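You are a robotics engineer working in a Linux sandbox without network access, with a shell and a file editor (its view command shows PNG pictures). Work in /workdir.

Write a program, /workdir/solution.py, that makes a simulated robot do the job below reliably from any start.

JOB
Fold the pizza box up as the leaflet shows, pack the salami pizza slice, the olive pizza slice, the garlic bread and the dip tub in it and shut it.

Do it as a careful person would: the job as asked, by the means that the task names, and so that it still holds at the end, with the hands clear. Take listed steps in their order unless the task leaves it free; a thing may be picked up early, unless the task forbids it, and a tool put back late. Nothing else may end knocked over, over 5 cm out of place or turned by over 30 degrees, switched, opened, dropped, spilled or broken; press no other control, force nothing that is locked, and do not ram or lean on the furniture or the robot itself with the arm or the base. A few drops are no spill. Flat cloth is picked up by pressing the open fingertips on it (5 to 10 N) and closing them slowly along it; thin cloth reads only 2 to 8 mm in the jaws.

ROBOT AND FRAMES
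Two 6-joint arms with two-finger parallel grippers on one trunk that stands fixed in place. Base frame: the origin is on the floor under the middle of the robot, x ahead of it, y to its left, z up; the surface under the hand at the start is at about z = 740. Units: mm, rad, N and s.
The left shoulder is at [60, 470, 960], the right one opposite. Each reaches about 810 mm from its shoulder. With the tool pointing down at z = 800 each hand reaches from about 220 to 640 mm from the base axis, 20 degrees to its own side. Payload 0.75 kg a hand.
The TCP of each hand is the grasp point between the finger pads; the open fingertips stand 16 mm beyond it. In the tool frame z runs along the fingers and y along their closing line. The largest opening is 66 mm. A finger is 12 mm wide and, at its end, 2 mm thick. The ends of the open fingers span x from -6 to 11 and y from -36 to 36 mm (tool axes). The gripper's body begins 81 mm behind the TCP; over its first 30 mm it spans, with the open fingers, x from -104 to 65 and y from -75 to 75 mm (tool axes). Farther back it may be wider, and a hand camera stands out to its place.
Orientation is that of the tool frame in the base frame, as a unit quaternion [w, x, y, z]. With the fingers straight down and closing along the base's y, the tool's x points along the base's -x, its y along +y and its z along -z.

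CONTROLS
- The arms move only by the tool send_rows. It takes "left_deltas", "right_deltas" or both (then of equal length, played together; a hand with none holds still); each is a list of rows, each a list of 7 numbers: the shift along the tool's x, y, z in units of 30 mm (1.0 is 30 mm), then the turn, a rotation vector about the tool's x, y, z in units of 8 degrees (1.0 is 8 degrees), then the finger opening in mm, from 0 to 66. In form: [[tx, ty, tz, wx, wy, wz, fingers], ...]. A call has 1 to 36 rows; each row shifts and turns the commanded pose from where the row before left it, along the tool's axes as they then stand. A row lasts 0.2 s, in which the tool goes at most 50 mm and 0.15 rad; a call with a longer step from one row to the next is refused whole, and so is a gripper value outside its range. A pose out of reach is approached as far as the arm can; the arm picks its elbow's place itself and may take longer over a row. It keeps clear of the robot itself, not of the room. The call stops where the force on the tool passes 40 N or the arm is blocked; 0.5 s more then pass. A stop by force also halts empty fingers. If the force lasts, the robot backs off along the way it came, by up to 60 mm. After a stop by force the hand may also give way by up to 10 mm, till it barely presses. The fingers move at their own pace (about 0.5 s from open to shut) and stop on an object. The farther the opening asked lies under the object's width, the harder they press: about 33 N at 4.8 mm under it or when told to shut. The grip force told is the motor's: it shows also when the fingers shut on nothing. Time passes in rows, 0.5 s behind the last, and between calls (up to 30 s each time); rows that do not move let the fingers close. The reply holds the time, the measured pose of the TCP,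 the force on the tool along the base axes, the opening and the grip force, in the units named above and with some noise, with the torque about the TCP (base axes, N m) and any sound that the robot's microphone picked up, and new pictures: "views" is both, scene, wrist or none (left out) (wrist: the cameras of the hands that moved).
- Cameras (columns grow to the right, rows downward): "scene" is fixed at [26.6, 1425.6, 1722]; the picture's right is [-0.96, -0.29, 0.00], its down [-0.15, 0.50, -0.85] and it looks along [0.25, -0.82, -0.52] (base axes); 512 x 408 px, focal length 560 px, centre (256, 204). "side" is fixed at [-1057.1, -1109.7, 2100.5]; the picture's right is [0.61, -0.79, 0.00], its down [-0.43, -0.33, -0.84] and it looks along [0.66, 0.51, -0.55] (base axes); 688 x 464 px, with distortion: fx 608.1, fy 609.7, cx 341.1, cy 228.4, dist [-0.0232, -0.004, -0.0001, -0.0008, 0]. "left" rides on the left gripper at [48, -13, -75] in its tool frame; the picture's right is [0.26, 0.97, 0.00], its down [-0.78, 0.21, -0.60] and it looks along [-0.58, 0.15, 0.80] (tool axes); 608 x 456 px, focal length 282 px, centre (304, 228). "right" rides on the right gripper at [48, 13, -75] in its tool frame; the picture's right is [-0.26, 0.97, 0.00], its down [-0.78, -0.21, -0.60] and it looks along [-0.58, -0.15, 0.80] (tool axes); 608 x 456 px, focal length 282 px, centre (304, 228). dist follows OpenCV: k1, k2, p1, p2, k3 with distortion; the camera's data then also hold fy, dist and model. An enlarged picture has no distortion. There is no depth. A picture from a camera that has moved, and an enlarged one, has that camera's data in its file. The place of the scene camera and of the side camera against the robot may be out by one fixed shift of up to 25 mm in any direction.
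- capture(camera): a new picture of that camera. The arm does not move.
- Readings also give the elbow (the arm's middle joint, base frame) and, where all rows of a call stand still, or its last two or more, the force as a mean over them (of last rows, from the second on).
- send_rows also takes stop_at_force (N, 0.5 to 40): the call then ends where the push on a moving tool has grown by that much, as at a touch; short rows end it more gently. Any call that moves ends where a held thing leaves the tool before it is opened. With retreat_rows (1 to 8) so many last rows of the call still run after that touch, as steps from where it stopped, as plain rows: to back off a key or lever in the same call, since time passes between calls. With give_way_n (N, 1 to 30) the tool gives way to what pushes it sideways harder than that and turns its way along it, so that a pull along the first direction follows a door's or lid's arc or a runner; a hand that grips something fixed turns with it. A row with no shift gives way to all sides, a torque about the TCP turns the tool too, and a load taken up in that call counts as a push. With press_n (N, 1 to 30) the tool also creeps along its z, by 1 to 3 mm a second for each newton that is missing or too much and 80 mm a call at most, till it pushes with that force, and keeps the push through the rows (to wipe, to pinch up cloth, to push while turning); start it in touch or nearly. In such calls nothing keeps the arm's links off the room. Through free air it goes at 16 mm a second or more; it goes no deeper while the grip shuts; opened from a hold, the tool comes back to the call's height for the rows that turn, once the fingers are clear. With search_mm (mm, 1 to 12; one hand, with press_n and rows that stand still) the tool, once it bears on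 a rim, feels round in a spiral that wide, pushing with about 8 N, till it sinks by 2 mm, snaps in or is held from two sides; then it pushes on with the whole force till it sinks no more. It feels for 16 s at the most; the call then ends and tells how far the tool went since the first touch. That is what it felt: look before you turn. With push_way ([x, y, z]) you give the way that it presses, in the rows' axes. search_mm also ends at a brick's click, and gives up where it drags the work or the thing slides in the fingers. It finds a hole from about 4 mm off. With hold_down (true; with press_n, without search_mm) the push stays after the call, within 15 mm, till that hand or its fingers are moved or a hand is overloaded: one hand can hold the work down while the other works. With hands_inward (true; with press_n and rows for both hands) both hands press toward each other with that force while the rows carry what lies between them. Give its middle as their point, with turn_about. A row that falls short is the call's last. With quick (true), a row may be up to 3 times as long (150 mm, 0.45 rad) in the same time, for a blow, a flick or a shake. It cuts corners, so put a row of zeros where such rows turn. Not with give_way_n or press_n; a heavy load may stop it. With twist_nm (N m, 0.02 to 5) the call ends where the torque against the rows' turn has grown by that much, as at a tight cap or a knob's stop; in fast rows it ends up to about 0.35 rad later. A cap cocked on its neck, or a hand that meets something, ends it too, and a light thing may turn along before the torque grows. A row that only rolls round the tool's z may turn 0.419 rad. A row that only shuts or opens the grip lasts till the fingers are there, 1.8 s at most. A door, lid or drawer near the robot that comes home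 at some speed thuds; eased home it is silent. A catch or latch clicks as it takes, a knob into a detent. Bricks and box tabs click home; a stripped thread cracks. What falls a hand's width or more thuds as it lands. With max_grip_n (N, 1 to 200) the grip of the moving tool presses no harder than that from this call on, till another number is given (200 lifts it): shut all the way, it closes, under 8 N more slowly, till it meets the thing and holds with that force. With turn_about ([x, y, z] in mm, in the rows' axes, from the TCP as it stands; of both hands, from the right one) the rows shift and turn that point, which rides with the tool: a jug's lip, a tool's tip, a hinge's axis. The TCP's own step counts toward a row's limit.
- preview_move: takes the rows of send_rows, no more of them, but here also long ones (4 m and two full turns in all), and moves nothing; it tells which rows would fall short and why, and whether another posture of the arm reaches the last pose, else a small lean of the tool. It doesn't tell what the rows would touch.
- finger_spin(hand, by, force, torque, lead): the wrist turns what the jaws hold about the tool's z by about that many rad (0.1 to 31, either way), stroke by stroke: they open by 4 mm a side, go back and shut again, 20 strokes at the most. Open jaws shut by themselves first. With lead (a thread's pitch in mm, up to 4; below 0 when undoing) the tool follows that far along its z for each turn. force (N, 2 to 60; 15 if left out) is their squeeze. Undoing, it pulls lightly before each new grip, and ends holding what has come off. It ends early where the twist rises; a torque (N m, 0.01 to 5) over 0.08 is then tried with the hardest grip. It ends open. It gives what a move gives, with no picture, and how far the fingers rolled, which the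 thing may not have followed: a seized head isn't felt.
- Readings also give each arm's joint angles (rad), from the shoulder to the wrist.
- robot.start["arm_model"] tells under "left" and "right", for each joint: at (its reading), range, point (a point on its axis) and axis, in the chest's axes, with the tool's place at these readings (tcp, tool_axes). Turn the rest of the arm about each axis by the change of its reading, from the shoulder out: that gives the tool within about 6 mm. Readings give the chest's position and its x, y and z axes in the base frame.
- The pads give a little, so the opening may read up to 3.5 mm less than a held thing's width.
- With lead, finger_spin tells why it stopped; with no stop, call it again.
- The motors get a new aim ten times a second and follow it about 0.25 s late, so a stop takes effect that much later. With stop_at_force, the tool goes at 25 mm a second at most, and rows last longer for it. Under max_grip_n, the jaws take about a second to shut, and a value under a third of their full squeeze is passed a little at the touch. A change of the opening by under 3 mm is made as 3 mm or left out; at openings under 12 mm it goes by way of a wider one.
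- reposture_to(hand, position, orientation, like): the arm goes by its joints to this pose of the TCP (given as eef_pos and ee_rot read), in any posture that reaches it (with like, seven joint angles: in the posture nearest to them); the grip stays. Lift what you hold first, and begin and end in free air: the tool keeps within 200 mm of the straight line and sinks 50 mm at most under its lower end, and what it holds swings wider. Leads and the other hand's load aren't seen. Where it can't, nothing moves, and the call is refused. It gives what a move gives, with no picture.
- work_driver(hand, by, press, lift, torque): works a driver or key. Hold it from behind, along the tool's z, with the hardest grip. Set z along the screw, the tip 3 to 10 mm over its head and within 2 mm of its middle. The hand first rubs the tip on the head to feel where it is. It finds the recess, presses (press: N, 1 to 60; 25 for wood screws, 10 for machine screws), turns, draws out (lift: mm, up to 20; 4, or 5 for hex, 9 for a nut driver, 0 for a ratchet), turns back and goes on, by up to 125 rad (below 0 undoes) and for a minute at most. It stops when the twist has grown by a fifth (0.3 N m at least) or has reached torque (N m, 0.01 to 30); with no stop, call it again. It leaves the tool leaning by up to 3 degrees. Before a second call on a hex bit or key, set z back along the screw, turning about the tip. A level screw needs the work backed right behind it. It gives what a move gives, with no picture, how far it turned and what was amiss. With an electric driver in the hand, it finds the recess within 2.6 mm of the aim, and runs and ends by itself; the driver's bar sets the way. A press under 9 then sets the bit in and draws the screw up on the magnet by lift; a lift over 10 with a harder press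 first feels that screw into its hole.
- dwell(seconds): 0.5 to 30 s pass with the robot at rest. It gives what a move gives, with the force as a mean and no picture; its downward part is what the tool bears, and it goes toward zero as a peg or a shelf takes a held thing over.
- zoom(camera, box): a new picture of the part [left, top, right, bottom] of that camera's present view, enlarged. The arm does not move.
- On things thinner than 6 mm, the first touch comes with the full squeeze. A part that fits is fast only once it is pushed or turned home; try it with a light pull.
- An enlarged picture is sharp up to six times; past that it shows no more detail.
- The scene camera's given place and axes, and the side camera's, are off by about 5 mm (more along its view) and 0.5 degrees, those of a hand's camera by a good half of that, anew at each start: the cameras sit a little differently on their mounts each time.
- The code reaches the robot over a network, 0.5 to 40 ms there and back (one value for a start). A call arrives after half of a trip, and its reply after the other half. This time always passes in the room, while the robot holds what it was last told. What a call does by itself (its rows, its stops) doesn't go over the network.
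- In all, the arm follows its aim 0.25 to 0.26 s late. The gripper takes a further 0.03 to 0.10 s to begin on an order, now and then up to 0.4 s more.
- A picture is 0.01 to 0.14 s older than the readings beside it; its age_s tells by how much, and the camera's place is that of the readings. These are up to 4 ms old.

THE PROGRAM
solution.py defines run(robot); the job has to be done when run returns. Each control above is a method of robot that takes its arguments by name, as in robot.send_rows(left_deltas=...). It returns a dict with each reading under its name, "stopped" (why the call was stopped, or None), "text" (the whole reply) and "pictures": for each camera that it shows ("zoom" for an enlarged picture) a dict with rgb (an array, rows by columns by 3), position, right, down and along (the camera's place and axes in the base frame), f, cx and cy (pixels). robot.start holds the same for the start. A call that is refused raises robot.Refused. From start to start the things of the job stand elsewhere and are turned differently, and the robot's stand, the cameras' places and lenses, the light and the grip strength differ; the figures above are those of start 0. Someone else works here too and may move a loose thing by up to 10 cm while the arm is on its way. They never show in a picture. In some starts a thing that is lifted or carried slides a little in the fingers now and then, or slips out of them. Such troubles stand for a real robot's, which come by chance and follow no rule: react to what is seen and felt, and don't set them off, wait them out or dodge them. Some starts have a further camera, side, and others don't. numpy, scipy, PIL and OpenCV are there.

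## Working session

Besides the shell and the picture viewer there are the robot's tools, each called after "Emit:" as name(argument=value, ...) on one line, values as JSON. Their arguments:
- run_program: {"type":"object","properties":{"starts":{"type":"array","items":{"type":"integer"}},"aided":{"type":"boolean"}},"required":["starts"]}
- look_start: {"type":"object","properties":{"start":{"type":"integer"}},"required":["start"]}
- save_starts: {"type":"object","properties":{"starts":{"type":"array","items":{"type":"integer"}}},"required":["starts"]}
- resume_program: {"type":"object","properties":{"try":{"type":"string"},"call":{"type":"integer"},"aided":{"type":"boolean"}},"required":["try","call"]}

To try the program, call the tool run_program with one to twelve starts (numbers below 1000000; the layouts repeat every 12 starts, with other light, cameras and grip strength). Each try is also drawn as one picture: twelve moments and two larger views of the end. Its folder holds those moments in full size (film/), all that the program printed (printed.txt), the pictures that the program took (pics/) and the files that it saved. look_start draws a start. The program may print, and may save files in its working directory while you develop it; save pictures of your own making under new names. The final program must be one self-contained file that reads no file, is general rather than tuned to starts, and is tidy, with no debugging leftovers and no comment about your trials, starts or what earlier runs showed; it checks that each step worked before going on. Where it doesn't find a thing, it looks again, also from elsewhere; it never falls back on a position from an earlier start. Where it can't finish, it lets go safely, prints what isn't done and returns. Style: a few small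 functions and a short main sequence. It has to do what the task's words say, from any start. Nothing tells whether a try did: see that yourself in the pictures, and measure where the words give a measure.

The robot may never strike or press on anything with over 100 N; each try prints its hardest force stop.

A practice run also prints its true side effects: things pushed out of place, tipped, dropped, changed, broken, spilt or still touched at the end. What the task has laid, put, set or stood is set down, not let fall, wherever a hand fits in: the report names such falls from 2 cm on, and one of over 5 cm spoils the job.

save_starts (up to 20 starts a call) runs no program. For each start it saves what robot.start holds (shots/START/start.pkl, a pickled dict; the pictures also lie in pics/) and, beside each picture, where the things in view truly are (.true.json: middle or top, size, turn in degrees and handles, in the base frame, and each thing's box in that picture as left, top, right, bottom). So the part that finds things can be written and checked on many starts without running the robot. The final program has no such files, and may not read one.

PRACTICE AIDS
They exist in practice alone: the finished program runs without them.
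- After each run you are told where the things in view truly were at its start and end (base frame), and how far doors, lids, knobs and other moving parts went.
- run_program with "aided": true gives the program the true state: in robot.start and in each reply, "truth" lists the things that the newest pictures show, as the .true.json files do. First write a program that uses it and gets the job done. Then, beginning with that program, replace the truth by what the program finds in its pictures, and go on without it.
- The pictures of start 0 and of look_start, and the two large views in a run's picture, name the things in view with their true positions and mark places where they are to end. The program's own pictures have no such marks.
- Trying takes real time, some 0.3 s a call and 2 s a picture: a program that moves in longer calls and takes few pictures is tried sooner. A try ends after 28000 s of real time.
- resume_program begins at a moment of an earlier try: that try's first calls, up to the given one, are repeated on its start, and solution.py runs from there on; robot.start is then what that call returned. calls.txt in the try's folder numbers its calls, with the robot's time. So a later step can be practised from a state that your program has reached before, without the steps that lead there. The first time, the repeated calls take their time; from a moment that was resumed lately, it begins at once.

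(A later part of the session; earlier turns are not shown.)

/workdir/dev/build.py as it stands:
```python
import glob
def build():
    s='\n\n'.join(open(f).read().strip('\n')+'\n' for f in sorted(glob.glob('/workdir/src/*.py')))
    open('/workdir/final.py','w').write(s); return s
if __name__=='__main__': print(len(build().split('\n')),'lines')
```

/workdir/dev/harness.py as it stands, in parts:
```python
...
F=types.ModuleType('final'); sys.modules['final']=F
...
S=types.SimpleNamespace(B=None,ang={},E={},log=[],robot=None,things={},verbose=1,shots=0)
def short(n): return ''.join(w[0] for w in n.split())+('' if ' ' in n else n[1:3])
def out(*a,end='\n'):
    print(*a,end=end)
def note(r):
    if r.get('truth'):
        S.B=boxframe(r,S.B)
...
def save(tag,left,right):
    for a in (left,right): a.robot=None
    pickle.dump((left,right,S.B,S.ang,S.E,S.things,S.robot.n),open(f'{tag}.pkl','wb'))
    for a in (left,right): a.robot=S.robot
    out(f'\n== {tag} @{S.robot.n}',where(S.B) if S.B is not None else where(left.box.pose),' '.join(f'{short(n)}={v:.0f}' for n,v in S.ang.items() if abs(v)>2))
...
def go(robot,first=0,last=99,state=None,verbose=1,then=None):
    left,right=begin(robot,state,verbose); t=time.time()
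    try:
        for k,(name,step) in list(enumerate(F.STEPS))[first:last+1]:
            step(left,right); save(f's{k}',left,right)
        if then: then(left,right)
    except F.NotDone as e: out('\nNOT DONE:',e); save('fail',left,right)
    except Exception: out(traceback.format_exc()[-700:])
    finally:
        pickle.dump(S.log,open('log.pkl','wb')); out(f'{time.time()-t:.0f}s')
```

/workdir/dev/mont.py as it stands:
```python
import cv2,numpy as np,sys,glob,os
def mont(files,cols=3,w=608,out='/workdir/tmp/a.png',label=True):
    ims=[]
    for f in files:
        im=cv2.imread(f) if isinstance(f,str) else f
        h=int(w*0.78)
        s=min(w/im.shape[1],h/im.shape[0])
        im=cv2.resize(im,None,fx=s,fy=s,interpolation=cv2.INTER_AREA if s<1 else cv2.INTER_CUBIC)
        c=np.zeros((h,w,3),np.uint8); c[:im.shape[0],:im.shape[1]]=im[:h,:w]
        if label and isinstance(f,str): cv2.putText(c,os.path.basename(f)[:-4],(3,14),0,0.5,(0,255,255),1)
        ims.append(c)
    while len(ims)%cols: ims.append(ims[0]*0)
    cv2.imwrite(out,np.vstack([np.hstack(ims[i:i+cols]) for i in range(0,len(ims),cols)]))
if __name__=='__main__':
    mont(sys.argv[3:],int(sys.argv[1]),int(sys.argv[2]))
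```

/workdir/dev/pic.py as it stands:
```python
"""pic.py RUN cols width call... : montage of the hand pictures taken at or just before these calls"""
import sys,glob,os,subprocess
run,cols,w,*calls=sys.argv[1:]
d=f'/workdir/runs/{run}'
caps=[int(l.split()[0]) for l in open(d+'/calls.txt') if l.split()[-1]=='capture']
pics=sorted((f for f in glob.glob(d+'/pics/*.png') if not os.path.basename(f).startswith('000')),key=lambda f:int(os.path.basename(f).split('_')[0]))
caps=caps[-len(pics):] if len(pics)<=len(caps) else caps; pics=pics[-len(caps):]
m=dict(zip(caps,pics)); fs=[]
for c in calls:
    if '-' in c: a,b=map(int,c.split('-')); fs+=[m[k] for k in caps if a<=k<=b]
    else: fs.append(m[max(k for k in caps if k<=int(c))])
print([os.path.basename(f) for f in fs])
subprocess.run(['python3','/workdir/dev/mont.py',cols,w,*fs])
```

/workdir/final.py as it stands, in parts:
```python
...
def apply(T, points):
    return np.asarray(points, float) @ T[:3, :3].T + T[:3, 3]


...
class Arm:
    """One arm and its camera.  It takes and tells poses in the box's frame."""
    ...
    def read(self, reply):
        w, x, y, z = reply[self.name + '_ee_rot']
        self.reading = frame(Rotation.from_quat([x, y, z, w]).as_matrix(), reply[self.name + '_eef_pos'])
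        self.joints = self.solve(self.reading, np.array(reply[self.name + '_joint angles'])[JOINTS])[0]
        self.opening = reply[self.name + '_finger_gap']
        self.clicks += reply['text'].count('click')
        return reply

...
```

Emit:
run_program(starts=[23,20,19,18], aided=true)

```text
start 23: the program ran to its end; ended at 378 s after 254 calls; force stops 0; side effects: none; picture: runs/083_start23/film.png
truly, at the start (base frame, mm): pizza box middle [463.0, -104.0, 741.0], turned 176.0 degrees; salami pizza slice middle [687.0, 292.0, 762.0], turned -165.0 degrees; pizza box inside top [463.0, -106.0, 743.0], turned 176.0 degrees; olive pizza slice middle [599.0, 254.0, 762.0], turned 10.0 degrees; garlic bread middle [508.0, 243.0, 761.0], turned 108.0 degrees; dip tub middle [431.0, 227.0, 763.0], turned 102.0 degrees; pizza box right side middle [342.0, -97.0, 741.0], turned to 0.0 degrees (shut 90.0, open 0.0); pizza box right front ear middle [350.0, 30.0, 741.0], turned to -0.0 degrees (shut 90.0, open 0.0); pizza box front wall middle [470.0, 21.0, 741.0], turned to -0.0 degrees (shut 90.0, open 0.0); pizza box wall top middle [472.0, 49.0, 741.0], turned to 0.0 degrees (shut 90.0, open 0.0); pizza box right back ear middle [335.0, -222.0, 741.0], turned to 0.0 degrees (shut 90.0, open 0.0); pizza box inner wall middle [474.0, 75.0, 741.0], turned to 0.0 degrees (shut 90.0, open 0.0); pizza box back wall middle [455.0, -230.0, 741.0], turned to -0.0 degrees (shut 90.0, open 0.0); pizza box left side middle [583.0, -112.0, 741.0], turned to 0.0 degrees (shut 90.0, open 0.0); pizza box left front ear middle [591.0, 16.0, 741.0], turned to -0.0 degrees (shut 90.0, open 0.0); pizza box left back ear middle [575.0, -237.0, 741.0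], turned to 0.0 degrees (shut 90.0, open 0.0)
truly, at the end (base frame, mm): pizza box middle [367.0, -154.0, 742.0], turned -179.0 degrees; salami pizza slice middle [296.0, 83.0, 751.0], turned -134.0 degrees; pizza box inside top [367.0, -156.0, 743.0], turned -179.0 degrees; olive pizza slice middle [383.0, 85.0, 751.0], turned -134.0 degrees; garlic bread middle [321.0, -4.0, 752.0], turned 176.0 degrees; dip tub middle [400.0, -6.0, 754.0], turned -39.0 degrees; pizza box wall top middle [366.0, -1.0, 742.0], turned to 0.0 degrees (shut 90.0, open 0.0); pizza box front wall middle [366.0, -28.0, 741.0], turned to 0.0 degrees (shut 90.0, open 0.0); pizza box inner wall middle [365.0, 26.0, 741.0], turned to -0.0 degrees (shut 90.0, open 0.0); pizza box left front ear middle [486.0, -26.0, 742.0], turned to -0.0 degrees (shut 90.0, open 0.0); pizza box right front ear middle [245.0, -28.0, 742.0], turned to -0.0 degrees (shut 90.0, open 0.0); pizza box left side middle [488.0, -153.0, 742.0], turned to 0.4 degrees (shut 90.0, open 0.0); pizza box right side middle [246.0, -155.0, 742.0], turned to 0.2 degrees (shut 90.0, open 0.0); pizza box lid middle [370.0, -401.0, 741.0], turned to 0.0 degrees (shut 90.0, open 0.0); pizza box lid flap middle [371.0, -517.0, 742.0], turned to 0.0 degrees (shut 90.0, open 0.0); pizza box back wall middle [368.0, -280.0, 742.0], turned to -0.0 degrees (shut 90.0, open 0.0)
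truly, parts that move: pizza box right side turns from 90 (shut) to 0 (open) degrees: 0 at the start, 0 to 0.2 on the way, 0.2 at the end; pizza box right front ear turns from 90 (shut) to 0 (open) degrees: -0 at the start, -0 to -0 on the way, -0 at the end; pizza box front wall turns from 90 (shut) to 0 (open) degrees: -0 at the start, -0 to 0.2 on the way, 0 at the end; pizza box wall top turns from 90 (shut) to 0 (open) degrees: 0 at the start, 0 to 0 on the way, 0 at the end; pizza box right back ear turns from 90 (shut) to 0 (open) degrees: 0 at the start, 0 to 0.2 on the way, 0.2 at the end; pizza box inner wall turns from 90 (shut) to 0 (open) degrees: 0 at the start, 0 to 0 on the way, -0 at the end; pizza box back wall turns from 90 (shut) to 0 (open) degrees: -0 at the start, -0 to -0 on the way, -0 at the end; pizza box left side turns from 90 (shut) to 0 (open) degrees: 0 at the start, 0 to 0.4 on the way, 0.4 at the end

== s0 @33 (367,-154,181) 
[34+0 none (-309,-236,12 y14 t0)] 
sal@71 l-132 p-18 r0 to(50,-48 y45) True g58/2 [67+2 54,-48 (57,-47,1 y45 t4)] 
oli@97 l48 p0 r0 to(-30,-48 y45) False g66/0 [84+12 -246,-221 (-247,-215,12 y-171 t0)] 
oli@117 l48 p0 r0 to(-30,-48 y45) False g66/0 [83+12 -245,-221 (-247,-215,12 y-171 t0)] 
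oli@138 l48 p0 r0 to(-30,-48 y45) False g66/0 [85+12 -245,-221 (-246,-215,12 y-171 t0)] 
oli@159 l48 p0 r0 to(-30,-48 y45) False g66/0 [83+12 -245,-221 (-246,-215,12 y-171 t0)] 
oli@179 l48 p0 r0 to(-30,-48 y45) True g60/2 [82+2 -29,-49 (-30,-48,1 y45 t3)] [50+0 none (-155,-205,12 y-73 t0)] 
gar@214 l-90 p0 r0 to(40,42 y0) True g45/5 [94+2 33,39 (34,41,3 y-5 t0)] 
dip@242 l-60 p0 r0 to(-40,42 y150) True g43/6 [73+2 -45,42 (-45,44,3 y140 t0)] 420s

start 20: the program ran to its end; ended at 335 s after 204 calls; force stops 0; side effects: none; picture: runs/083_start20/film.png
truly, at the start (base frame, mm): pizza box middle [399.0, -27.0, 741.0], turned -175.0 degrees; salami pizza slice middle [669.0, 290.0, 762.0], turned -174.0 degrees; pizza box inside top [400.0, -28.0, 743.0], turned -175.0 degrees; olive pizza slice middle [577.0, 267.0, 762.0], turned 1.0 degrees; garlic bread middle [485.0, 272.0, 761.0], turned 99.0 degrees; dip tub middle [407.0, 268.0, 763.0], turned 93.0 degrees; pizza box right side middle [279.0, -37.0, 741.0], turned to 0.0 degrees (shut 90.0, open 0.0); pizza box right front ear middle [268.0, 90.0, 741.0], turned to -0.0 degrees (shut 90.0, open 0.0); pizza board middle [547.0, 275.0, 746.0], turned 93.0 degrees; pizza box right back ear middle [290.0, -162.0, 741.0], turned to 0.0 degrees (shut 90.0, open 0.0); pizza box front wall middle [388.0, 99.0, 741.0], turned to -0.0 degrees (shut 90.0, open 0.0); pizza box wall top middle [386.0, 126.0, 741.0], turned to 0.0 degrees (shut 90.0, open 0.0); pizza box back wall middle [410.0, -152.0, 741.0], turned to -0.0 degrees (shut 90.0, open 0.0); pizza box inner wall middle [384.0, 153.0, 741.0], turned to 0.0 degrees (shut 90.0, open 0.0); pizza box left side middle [520.0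, -16.0, 741.0], turned to 0.0 degrees (shut 90.0, open 0.0); pizza box left front ear middle [508.0, 111.0, 741.0], turned to -0.0 degrees (shut 90.0, open 0.0)
truly, at the end (base frame, mm): pizza box middle [345.0, -155.0, 742.0], turned 177.0 degrees; salami pizza slice middle [290.0, 82.0, 751.0], turned -137.0 degrees; pizza box inside top [345.0, -157.0, 743.0], turned 177.0 degrees; olive pizza slice middle [381.0, 83.0, 751.0], turned -134.0 degrees; garlic bread middle [313.0, -5.0, 752.0], turned 179.0 degrees; dip tub middle [390.0, -6.0, 754.0], turned 27.0 degrees; pizza box wall top middle [352.0, -2.0, 741.0], turned to 0.0 degrees (shut 90.0, open 0.0); pizza box front wall middle [351.0, -29.0, 742.0], turned to -0.0 degrees (shut 90.0, open 0.0); pizza box inner wall middle [353.0, 25.0, 741.0], turned to 0.0 degrees (shut 90.0, open 0.0); pizza box left front ear middle [471.0, -33.0, 742.0], turned to 0.0 degrees (shut 90.0, open 0.0); pizza box right front ear middle [230.0, -22.0, 742.0], turned to 0.0 degrees (shut 90.0, open 0.0); pizza box left side middle [465.0, -161.0, 742.0], turned to 0.3 degrees (shut 90.0, open 0.0); pizza box right side middle [224.0, -150.0, 742.0], turned to 0.2 degrees (shut 90.0, open 0.0); pizza box lid middle [334.0, -401.0, 741.0], turned to 0.0 degrees (shut 90.0, open 0.0); pizza box left lid wing middle [444.0, -409.0, 742.0], turned to 0.6 degrees (shut 90.0, open 0.0); pizza box back wall middle [339.0, -281.0, 742.0], turned to -0.0 degrees (shut 90.0, open 0.0)
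truly, parts that move: pizza box right side turns from 90 (shut) to 0 (open) degrees: 0 at the start, 0 to 0.2 on the way, 0.2 at the end; pizza box right front ear turns from 90 (shut) to 0 (open) degrees: -0 at the start, -0 to -0 on the way, 0 at the end; pizza box right back ear turns from 90 (shut) to 0 (open) degrees: 0 at the start, 0 to 0.2 on the way, 0.2 at the end; pizza box front wall turns from 90 (shut) to 0 (open) degrees: -0 at the start, -0 to 0.1 on the way, -0 at the end; pizza box wall top turns from 90 (shut) to 0 (open) degrees: 0 at the start, 0 to 0 on the way, 0 at the end; pizza box back wall turns from 90 (shut) to 0 (open) degrees: -0 at the start, -0.2 to 0.1 on the way, -0 at the end; pizza box inner wall turns from 90 (shut) to 0 (open) degrees: 0 at the start, 0 to 0 on the way, 0 at the end; pizza box left side turns from 90 (shut) to 0 (open) degrees: 0 at the start, 0 to 0.4 on the way, 0.3 at the end
[e8,-4,0] [e7,-3,1] 
== s0 @54 (345,-155,177) 

sal@74 l-131 p-18 r4 to(50,-48 y45) True g56/2 [53+0 none (63,-46,1 y44 t4)] [86+2 60,-49 (63,-46,1 y44 t4)] [88+2 60,-49 (63,-46,1 y44 t4)] 
sal@106 l-132 p0 r4 to(50,-48 y45) True g58/3 [86+2 55,-48 (58,-46,1 y43 t4)] 
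oli@134 l48 p0 r0 to(-30,-48 y45) True g57/2 [82+2 -34,-49 (-33,-47,1 y46 t4)] 
gar@163 l-90 p0 r0 to(40,42 y0) True g45/5 [94+2 35,38 (36,41,3 y-1 t0)] 
dip@192 l150 p0 r0 to(-40,42 y30) True g42/5 [77+2 -41,40 (-41,42,3 y-153 t0)] 381s

start 19: the program ran to its end; ended at 292 s after 151 calls; force stops 0; side effects: none; picture: runs/083_start19/film.png
truly, at the start (base frame, mm): pizza box middle [350.0, -73.0, 741.0], turned 171.0 degrees; salami pizza slice middle [418.0, 274.0, 762.0], turned -13.0 degrees; pizza box inside top [350.0, -74.0, 743.0], turned 171.0 degrees; olive pizza slice middle [513.0, 265.0, 762.0], turned 162.0 degrees; garlic bread middle [598.0, 231.0, 761.0], turned -100.0 degrees; dip tub middle [673.0, 209.0, 763.0], turned -106.0 degrees; pizza box right side middle [231.0, -54.0, 741.0], turned to 0.0 degrees (shut 90.0, open 0.0); pizza box right front ear middle [250.0, 72.0, 741.0], turned to -0.0 degrees (shut 90.0, open 0.0); pizza box right back ear middle [212.0, -178.0, 741.0], turned to 0.0 degrees (shut 90.0, open 0.0); pizza box front wall middle [369.0, 52.0, 741.0], turned to -0.0 degrees (shut 90.0, open 0.0); pizza box back wall middle [331.0, -197.0, 741.0], turned to -0.0 degrees (shut 90.0, open 0.0); pizza box wall top middle [373.0, 79.0, 741.0], turned to -0.0 degrees (shut 90.0, open 0.0); pizza box left side middle [469.0, -91.0, 741.0], turned to 0.0 degrees (shut 90.0, open 0.0); pizza box inner wall middle [377.0, 105.0, 741.0], turned to 0.0 degrees (shut 90.0, open 0.0); pizza box left front ear middle [488.0, 35.0, 741.0], turned to -0.0 degrees (shut 90.0, open 0.0); pizza box left back ear middle [450.0, -215.0, 741.0], turned to 0.0 degrees (shut 90.0, open 0.0)
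truly, at the end (base frame, mm): pizza box middle [374.0, -159.0, 742.0], turned 170.0 degrees; salami pizza slice middle [302.0, 83.0, 751.0], turned -130.0 degrees; pizza box inside top [373.0, -161.0, 743.0], turned 170.0 degrees; olive pizza slice middle [374.0, 87.0, 751.0], turned -131.0 degrees; garlic bread middle [317.0, -7.0, 752.0], turned -1.0 degrees; dip tub middle [398.0, -6.0, 754.0], turned -157.0 degrees; pizza box wall top middle [400.0, -8.0, 742.0], turned to -0.0 degrees (shut 90.0, open 0.0); pizza box inner wall middle [405.0, 18.0, 742.0], turned to -0.0 degrees (shut 90.0, open 0.0); pizza box front wall middle [396.0, -35.0, 742.0], turned to 0.0 degrees (shut 90.0, open 0.0); pizza box right front ear middle [277.0, -13.0, 742.0], turned to -0.0 degrees (shut 90.0, open 0.0); pizza box left front ear middle [515.0, -55.0, 742.0], turned to -0.0 degrees (shut 90.0, open 0.0); pizza box right side middle [255.0, -138.0, 742.0], turned to 0.0 degrees (shut 90.0, open 0.0); pizza box left side middle [492.0, -180.0, 742.0], turned to 0.2 degrees (shut 90.0, open 0.0); pizza box lid middle [331.0, -402.0, 741.0], turned to 0.0 degrees (shut 90.0, open 0.0); pizza box left lid wing middle [439.0, -424.0, 742.0], turned to 0.0 degrees (shut 90.0, open 0.0); pizza box lid flap middle [310.0, -516.0, 741.0], turned to 0.0 degrees (shut 90.0, open 0.0)
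truly, parts that move: pizza box right side turns from 90 (shut) to 0 (open) degrees: 0 at the start, 0 to 0.4 on the way, 0 at the end; pizza box right front ear turns from 90 (shut) to 0 (open) degrees: -0 at the start, -0 to 0.3 on the way, -0 at the end; pizza box right back ear turns from 90 (shut) to 0 (open) degrees: 0 at the start, 0 to 0.3 on the way, 0.3 at the end; pizza box front wall turns from 90 (shut) to 0 (open) degrees: -0 at the start, -0 to 0.2 on the way, 0 at the end; pizza box back wall turns from 90 (shut) to 0 (open) degrees: -0 at the start, -0 to -0 on the way, -0 at the end; pizza box wall top turns from 90 (shut) to 0 (open) degrees: -0 at the start, -0 to -0 on the way, -0 at the end; pizza box left side turns from 90 (shut) to 0 (open) degrees: 0 at the start, 0 to 0.2 on the way, 0.2 at the end; pizza box inner wall turns from 90 (shut) to 0 (open) degrees: 0 at the start, 0 to 0.1 on the way, -0 at the end

== s0 @33 (374,-160,170) 

sal@55 l48 p0 r0 to(50,-48 y45) True g59/2 [89+2 45,-48 (47,-47,1 y46 t4)] 
oli@82 l-132 p0 r0 to(-30,-48 y45) True g58/3 [82+2 -21,-49 (-19,-49,1 y48 t3)] 
gar@112 l-90 p0 r0 to(40,42 y0) True g45/5 [94+2 39,43 (39,44,3 y178 t0)] 
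dip@142 l-30 p-24 r0 to(-40,42 y-135) True g43/6 [74+2 -42,45 (-42,44,3 y22 t0)] 352s

start 18: the program ran to its end; ended at 265 s after 158 calls; force stops 0; side effects: none; picture: runs/083_start18/film.png
truly, at the start (base frame, mm): pizza box middle [447.0, -327.0, 741.0], turned -173.0 degrees; salami pizza slice middle [643.0, 251.0, 762.0], turned 166.0 degrees; pizza box inside top [448.0, -328.0, 743.0], turned -173.0 degrees; olive pizza slice middle [548.0, 261.0, 762.0], turned -19.0 degrees; garlic bread middle [463.0, 297.0, 761.0], turned 79.0 degrees; dip tub middle [388.0, 320.0, 763.0], turned 73.0 degrees; pizza board middle [523.0, 278.0, 746.0], turned 73.0 degrees; pizza box inner wall middle [424.0, -148.0, 741.0], turned to 0.0 degrees (shut 90.0, open 0.0); pizza box right front ear middle [311.0, -216.0, 741.0], turned to -0.0 degrees (shut 90.0, open 0.0); pizza box wall top middle [428.0, -175.0, 741.0], turned to -0.0 degrees (shut 90.0, open 0.0); pizza box front wall middle [431.0, -202.0, 741.0], turned to -0.0 degrees (shut 90.0, open 0.0); pizza box left front ear middle [550.0, -185.0, 741.0], turned to -0.0 degrees (shut 90.0, open 0.0); pizza box right side middle [328.0, -342.0, 741.0], turned to 0.0 degrees (shut 90.0, open 0.0); pizza box left side middle [567.0, -311.0, 741.0], turned to 0.0 degrees (shut 90.0, open 0.0)
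truly, at the end (base frame, mm): pizza box middle [352.0, -156.0, 742.0], turned 180.0 degrees; salami pizza slice middle [292.0, 80.0, 751.0], turned -134.0 degrees; pizza box inside top [352.0, -158.0, 743.0], turned 180.0 degrees; olive pizza slice middle [378.0, 82.0, 751.0], turned -136.0 degrees; garlic bread middle [310.0, -8.0, 752.0], turned 180.0 degrees; dip tub middle [391.0, -6.0, 754.0], turned 88.0 degrees; pizza box wall top middle [352.0, -3.0, 741.0], turned to 0.0 degrees (shut 90.0, open 0.0); pizza box front wall middle [352.0, -31.0, 742.0], turned to -0.0 degrees (shut 90.0, open 0.0); pizza box inner wall middle [352.0, 24.0, 741.0], turned to 0.0 degrees (shut 90.0, open 0.0); pizza box left front ear middle [473.0, -29.0, 742.0], turned to 0.1 degrees (shut 90.0, open 0.0); pizza box right front ear middle [232.0, -29.0, 742.0], turned to 0.0 degrees (shut 90.0, open 0.0); pizza box left side middle [473.0, -156.0, 742.0], turned to 0.2 degrees (shut 90.0, open 0.0); pizza box right side middle [232.0, -156.0, 742.0], turned to 0.1 degrees (shut 90.0, open 0.0); pizza box lid middle [352.0, -403.0, 741.0], turned to 0.0 degrees (shut 90.0, open 0.0); pizza box lid flap middle [352.0, -519.0, 742.0], turned to 0.3 degrees (shut 90.0, open 0.0); pizza box back wall middle [352.0, -282.0, 741.0], turned to 0.0 degrees (shut 90.0, open 0.0)
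truly, parts that move: pizza box inner wall turns from 90 (shut) to 0 (open) degrees: 0 at the start, 0 to 0 on the way, 0 at the end; pizza box right front ear turns from 90 (shut) to 0 (open) degrees: -0 at the start, -0 to -0 on the way, 0 at the end; pizza box wall top turns from 90 (shut) to 0 (open) degrees: -0 at the start, -0 to -0 on the way, 0 at the end; pizza box front wall turns from 90 (shut) to 0 (open) degrees: -0 at the start, -0 to 0.1 on the way, -0 at the end; pizza box left front ear turns from 90 (shut) to 0 (open) degrees: -0 at the start, -0 to 0.1 on the way, 0.1 at the end; pizza box right side turns from 90 (shut) to 0 (open) degrees: 0 at the start, 0 to 0.1 on the way, 0.1 at the end; pizza box left side turns from 90 (shut) to 0 (open) degrees: 0 at the start, 0 to 0.2 on the way, 0.2 at the end; pizza box right back ear turns from 90 (shut) to 0 (open) degrees: 0 at the start, 0 to 0.2 on the way, 0.2 at the end
[e0,-6,2] 
== s0 @56 (352,-156,180) 

sal@77 l-132 p-18 r0 to(50,-48 y45) True g60/2 [72+2 54,-46 (58,-45,1 y45 t4)] 
oli@104 l48 p0 r0 to(-30,-48 y45) True g60/2 [82+2 -29,-47 (-28,-46,1 y43 t4)] 
gar@127 l-90 p0 r0 to(40,42 y0) True g45/6 [94+2 40,42 (41,43,3 y-1 t0)] 
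dip@150 l-150 p0 r0 to(-40,42 y60) True g43/4 [74+2 -41,41 (-40,42,3 y-93 t0)] 304s
```

```bash
cd /workdir; sed -n 88,100p runs/083_start23/calls.txt; python3 dev/pic.py 083_start23 2 600 84-100
```

```text
88 192.9 s send_rows
89 193.6 s send_rows
90 194.3 s send_rows
91 195.7 s send_rows
92 196.4 s send_rows
93 197.1 s send_rows
94 197.8 s send_rows
95 198.5 s send_rows
96 199.2 s send_rows
97 200.0 s send_rows
98 200.9 s send_rows
99 201.6 s send_rows
100 202.9 s send_rows
['105_left.png', '107_left.png']
```

View /workdir/tmp/a.png

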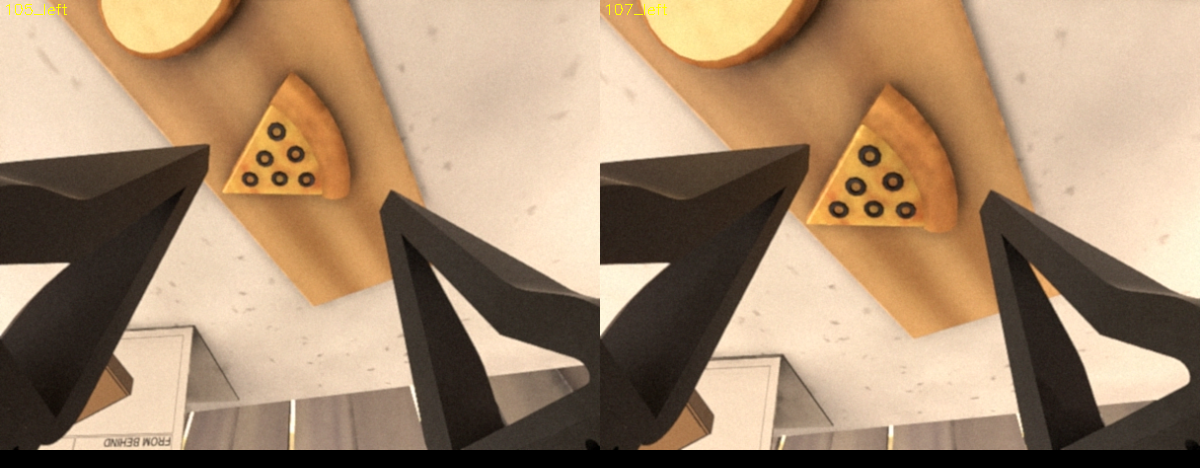

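```bash
cd /workdir; cat >> dev/harness.py <<'E'
move0=F.Arm.move
def spy_move(arm,pose,gap=None,within=8):
    ok=move0(arm,pose,gap,within)
    if not ok and S.verbose:
        e=F.apply(arm.at,F.TIP)-F.apply(pose,F.TIP)
        if F.norm(e)>(3.5 if S.verbose>1 else max(5,within+1)): out(f"MISS@{S.robot.n}",','.join(f'{x:.0f}' for x in e),'f'+','.join(f'{x:.0f}' for x in S.robot.last[arm.name+'_contact_force']),end=' ')
    return ok
F.Arm.move=spy_move
E
cat > solution.py <<'E'
import sys; sys.path.insert(0,'/workdir/dev')
from harness import *
def run(robot): go(robot,6,7,'075_start0/s5.pkl',verbose=2)
E
```

```text
(no output)
```

Emit:
resume_program(try="075_start0", call=1066, aided=true)

```text
start 0: the program ran to its end; ended at 2025 s after 139 calls; force stops 0; side effects: none; picture: runs/084_start0/film.png
truly, at the start (base frame, mm): pizza box middle [426.0, -43.0, 741.0], turned -160.0 degrees; salami pizza slice middle [577.0, 375.0, 762.0], turned -150.0 degrees; pizza box inside top [427.0, -45.0, 743.0], turned -160.0 degrees; olive pizza slice middle [501.0, 317.0, 762.0], turned 25.0 degrees; garlic bread middle [415.0, 284.0, 761.0], turned 123.0 degrees; dip tub middle [346.0, 249.0, 763.0], turned 117.0 degrees; pizza board middle [472.0, 312.0, 746.0], turned 117.0 degrees; pizza box inner wall middle [364.0, 126.0, 741.0], turned to 0.0 degrees (shut 90.0, open 0.0); pizza box right front ear middle [269.0, 35.0, 741.0], turned to -0.0 degrees (shut 90.0, open 0.0); pizza box right side middle [313.0, -85.0, 741.0], turned to 0.0 degrees (shut 90.0, open 0.0); pizza box wall top middle [373.0, 100.0, 741.0], turned to 0.0 degrees (shut 90.0, open 0.0); pizza box front wall middle [383.0, 75.0, 741.0], turned to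 -0.0 degrees (shut 90.0, open 0.0); pizza box left front ear middle [495.0, 118.0, 741.0], turned to -0.0 degrees (shut 90.0, open 0.0); pizza box right back ear middle [357.0, -203.0, 741.0], turned to 0.0 degrees (shut 90.0, open 0.0); pizza box back wall middle [470.0, -162.0, 741.0], turned to -0.0 degrees (shut 90.0, open 0.0); pizza box left side middle [540.0, -2.0, 741.0], turned to 0.0 degrees (shut 90.0, open 0.0)
truly, at the end (base frame, mm): pizza box middle [328.0, 47.0, 741.0], turned -179.0 degrees; salami pizza slice middle [274.0, 96.0, 753.0], turned -136.0 degrees; pizza box inside top [328.0, 45.0, 743.0], turned -179.0 degrees; olive pizza slice middle [355.0, 96.0, 753.0], turned -139.0 degrees; garlic bread middle [295.0, 5.0, 752.0], turned 179.0 degrees; dip tub middle [370.0, 4.0, 754.0], turned -10.0 degrees; pizza board middle [472.0, 312.0, 746.0], turned 117.0 degrees; pizza box wall top middle [326.0, 145.0, 790.0], turned to 81.5 degrees (shut 90.0, open 0.0); pizza box front wall middle [326.0, 148.0, 766.0], turned to 89.5 degrees (shut 90.0, open 0.0); pizza box inner wall middle [326.0, 141.0, 767.0], turned to 97.6 degrees (shut 90.0, open 0.0); pizza box lid flap middle [326.0, 134.0, 763.0], turned to 100.1 degrees (shut 90.0, open 0.0); pizza box lid middle [328.0, 42.0, 786.0], turned to 91.8 degrees (shut 90.0, open 0.0); pizza box left side middle [425.0, 48.0, 766.0], turned to 89.4 degrees (shut 90.0, open 0.0); pizza box left lid wing middle [421.0, 46.0, 767.0], turned to 87.8 degrees (shut 90.0, open 0.0); pizza box right lid wing middle [235.0, 43.0, 767.0], turned to 87.8 degrees (shut 90.0, open 0.0); pizza box right side middle [231.0, 45.0, 766.0], turned to 89.4 degrees (shut 90.0, open 0.0)
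truly, parts that move: pizza box inner wall turns from 90 (shut) to 0 (open) degrees: 0 at the start, 0 to 98.9 on the way, 97.6 at the end; pizza box right front ear turns from 90 (shut) to 0 (open) degrees: -0 at the start, -0 to 89.6 on the way, 89.6 at the end; pizza box right side turns from 90 (shut) to 0 (open) degrees: 0 at the start, 0 to 89.4 on the way, 89.4 at the end; pizza box wall top turns from 90 (shut) to 0 (open) degrees: 0 at the start, 0 to 81.6 on the way, 81.5 at the end; pizza box front wall turns from 90 (shut) to 0 (open) degrees: -0 at the start, -0 to 89.6 on the way, 89.5 at the end; pizza box left front ear turns from 90 (shut) to 0 (open) degrees: -0 at the start, -0 to 89.6 on the way, 89.6 at the end; pizza box right back ear turns from 90 (shut) to 0 (open) degrees: 0 at the start, 0 to 89.8 on the way, 89.8 at the end; pizza box back wall turns from 90 (shut) to 0 (open) degrees: -0 at the start, -0 to 90.5 on the way, 90.3 at the end
[e1,-1,-1 h188-2] [88+12 -259,-332 (-255,-332,12 y29 t0)] [89+12 -259,-332 (-255,-332,12 y29 t0)] 
sal@1085 l-132 p0 r0 to(50,-48 y45) True g60/2 MISS@1089 -4,-4,-1 f1,1,-6 MISS@1092 -6,-2,-1 f7,-11,-6 [89+2 50,-50 (54,-50,3 y43 t0)] [e1,-1,-1 h192-0] [84+12 -179,-278 (-178,-275,12 y-156 t0)] [83+12 -178,-278 (-178,-275,12 y-156 t0)] MISS@1107 3,1,-1 f-9,2,-1 MISS@1116 3,3,-3 f-1,-1,-8 
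oli@1120 l48 p0 r0 to(-30,-48 y45) True g56/3 [85+2 -28,-48 (-27,-47,3 y40 t0)] [e1,-1,-1 h196-0] [92+12 -91,-246 (-92,-244,12 y-58 t0)] [91+12 -91,-246 (-92,-244,12 y-58 t0)] 
gar@1144 l-90 p0 r0 to(40,42 y0) True g45/4 MISS@1148 -4,-3,-2 f8,-16,-3 MISS@1151 -5,-2,1 f1,-1,2 [94+2 32,41 (34,42,3 y-2 t0)] [e1,-1,-1 h202-0] [80+12 -22,-212 (-21,-211,12 y-64 t0)] [81+12 -22,-212 (-21,-211,12 y-64 t0)] 
dip@1174 l-30 p0 r0 to(-40,42 y120) True g43/5 [77+2 -41,43 (-41,43,3 y169 t0)] 
== s6 @1182 (328,38,181) iw=98 nfe=90 ns=89 wt=81 fro=90 ffe=90 nbe=84 bac=30 fs=89 nw=86 fbe=85 fw=84 lf=100
[e1,-1,-1 h204-5] [e1,-2,-1 h153-0] bring True g0 30+30 (329,36,181) bring True g0 90+90 (328,47,181) [bac=92/90 lid=90/92 e-1,-1,-0 h116-0] 
== s7 @1205 (328,47,181) iw=98 nfe=90 ns=89 wt=82 fro=90 ffe=90 nbe=90 bac=90 fs=89 nw=88 fbe=90 lid=92 fw=88 lf=100
199s
```

View /workdir/runs/084_start0/film.png

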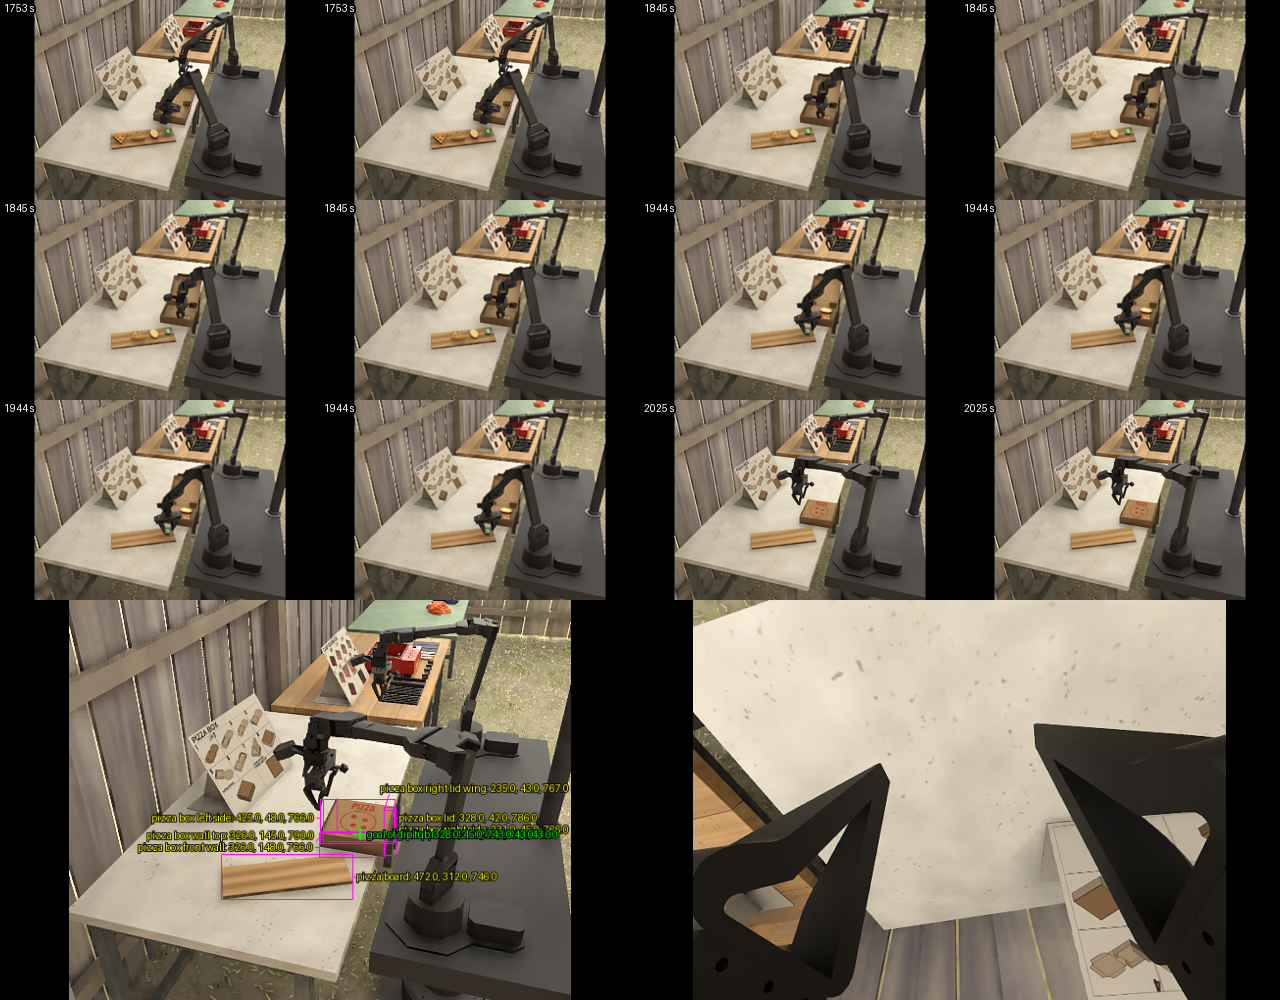

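```bash
cd /workdir; nproc; free -g | head -2
```

```text
2
               total        used        free      shared  buff/cache   available
Mem:               3           0           3           0           0           3
```

```bash
cd /workdir; python3 - <<'E'
p='dev/harness.py'; s=open(p).read()
s=s.replace('''def out(*a,end='\\n'):
    print(*a,end=end)''','''def out(*a,end='\\n'):
    if S.robot is None: return print(*a,end=end)
    with open('log.txt','a') as f: print(*a,end=end,file=f)''')
s=s.replace('''    except F.NotDone as e: out('\\nNOT DONE:',e); save('fail',left,right)
    except Exception: out(traceback.format_exc()[-700:])''','''        print('DONE')
    except F.NotDone as e: out('\\nNOT DONE:',e); print('NOT DONE',S.robot.n,e); save('fail',left,right)
    except Exception: out(traceback.format_exc()[-1500:]); print(traceback.format_exc()[-400:])''')
s=s.replace("out(f'{time.time()-t:.0f}s')","print(f'{time.time()-t:.0f}s')")
open(p,'w').write(s)
E
cat > solution.py <<'E'
import sys; sys.path.insert(0,'/workdir/dev')
from harness import *
def run(robot): go(robot,0,7,None,verbose=2)
E
```

```text
(no output)
```

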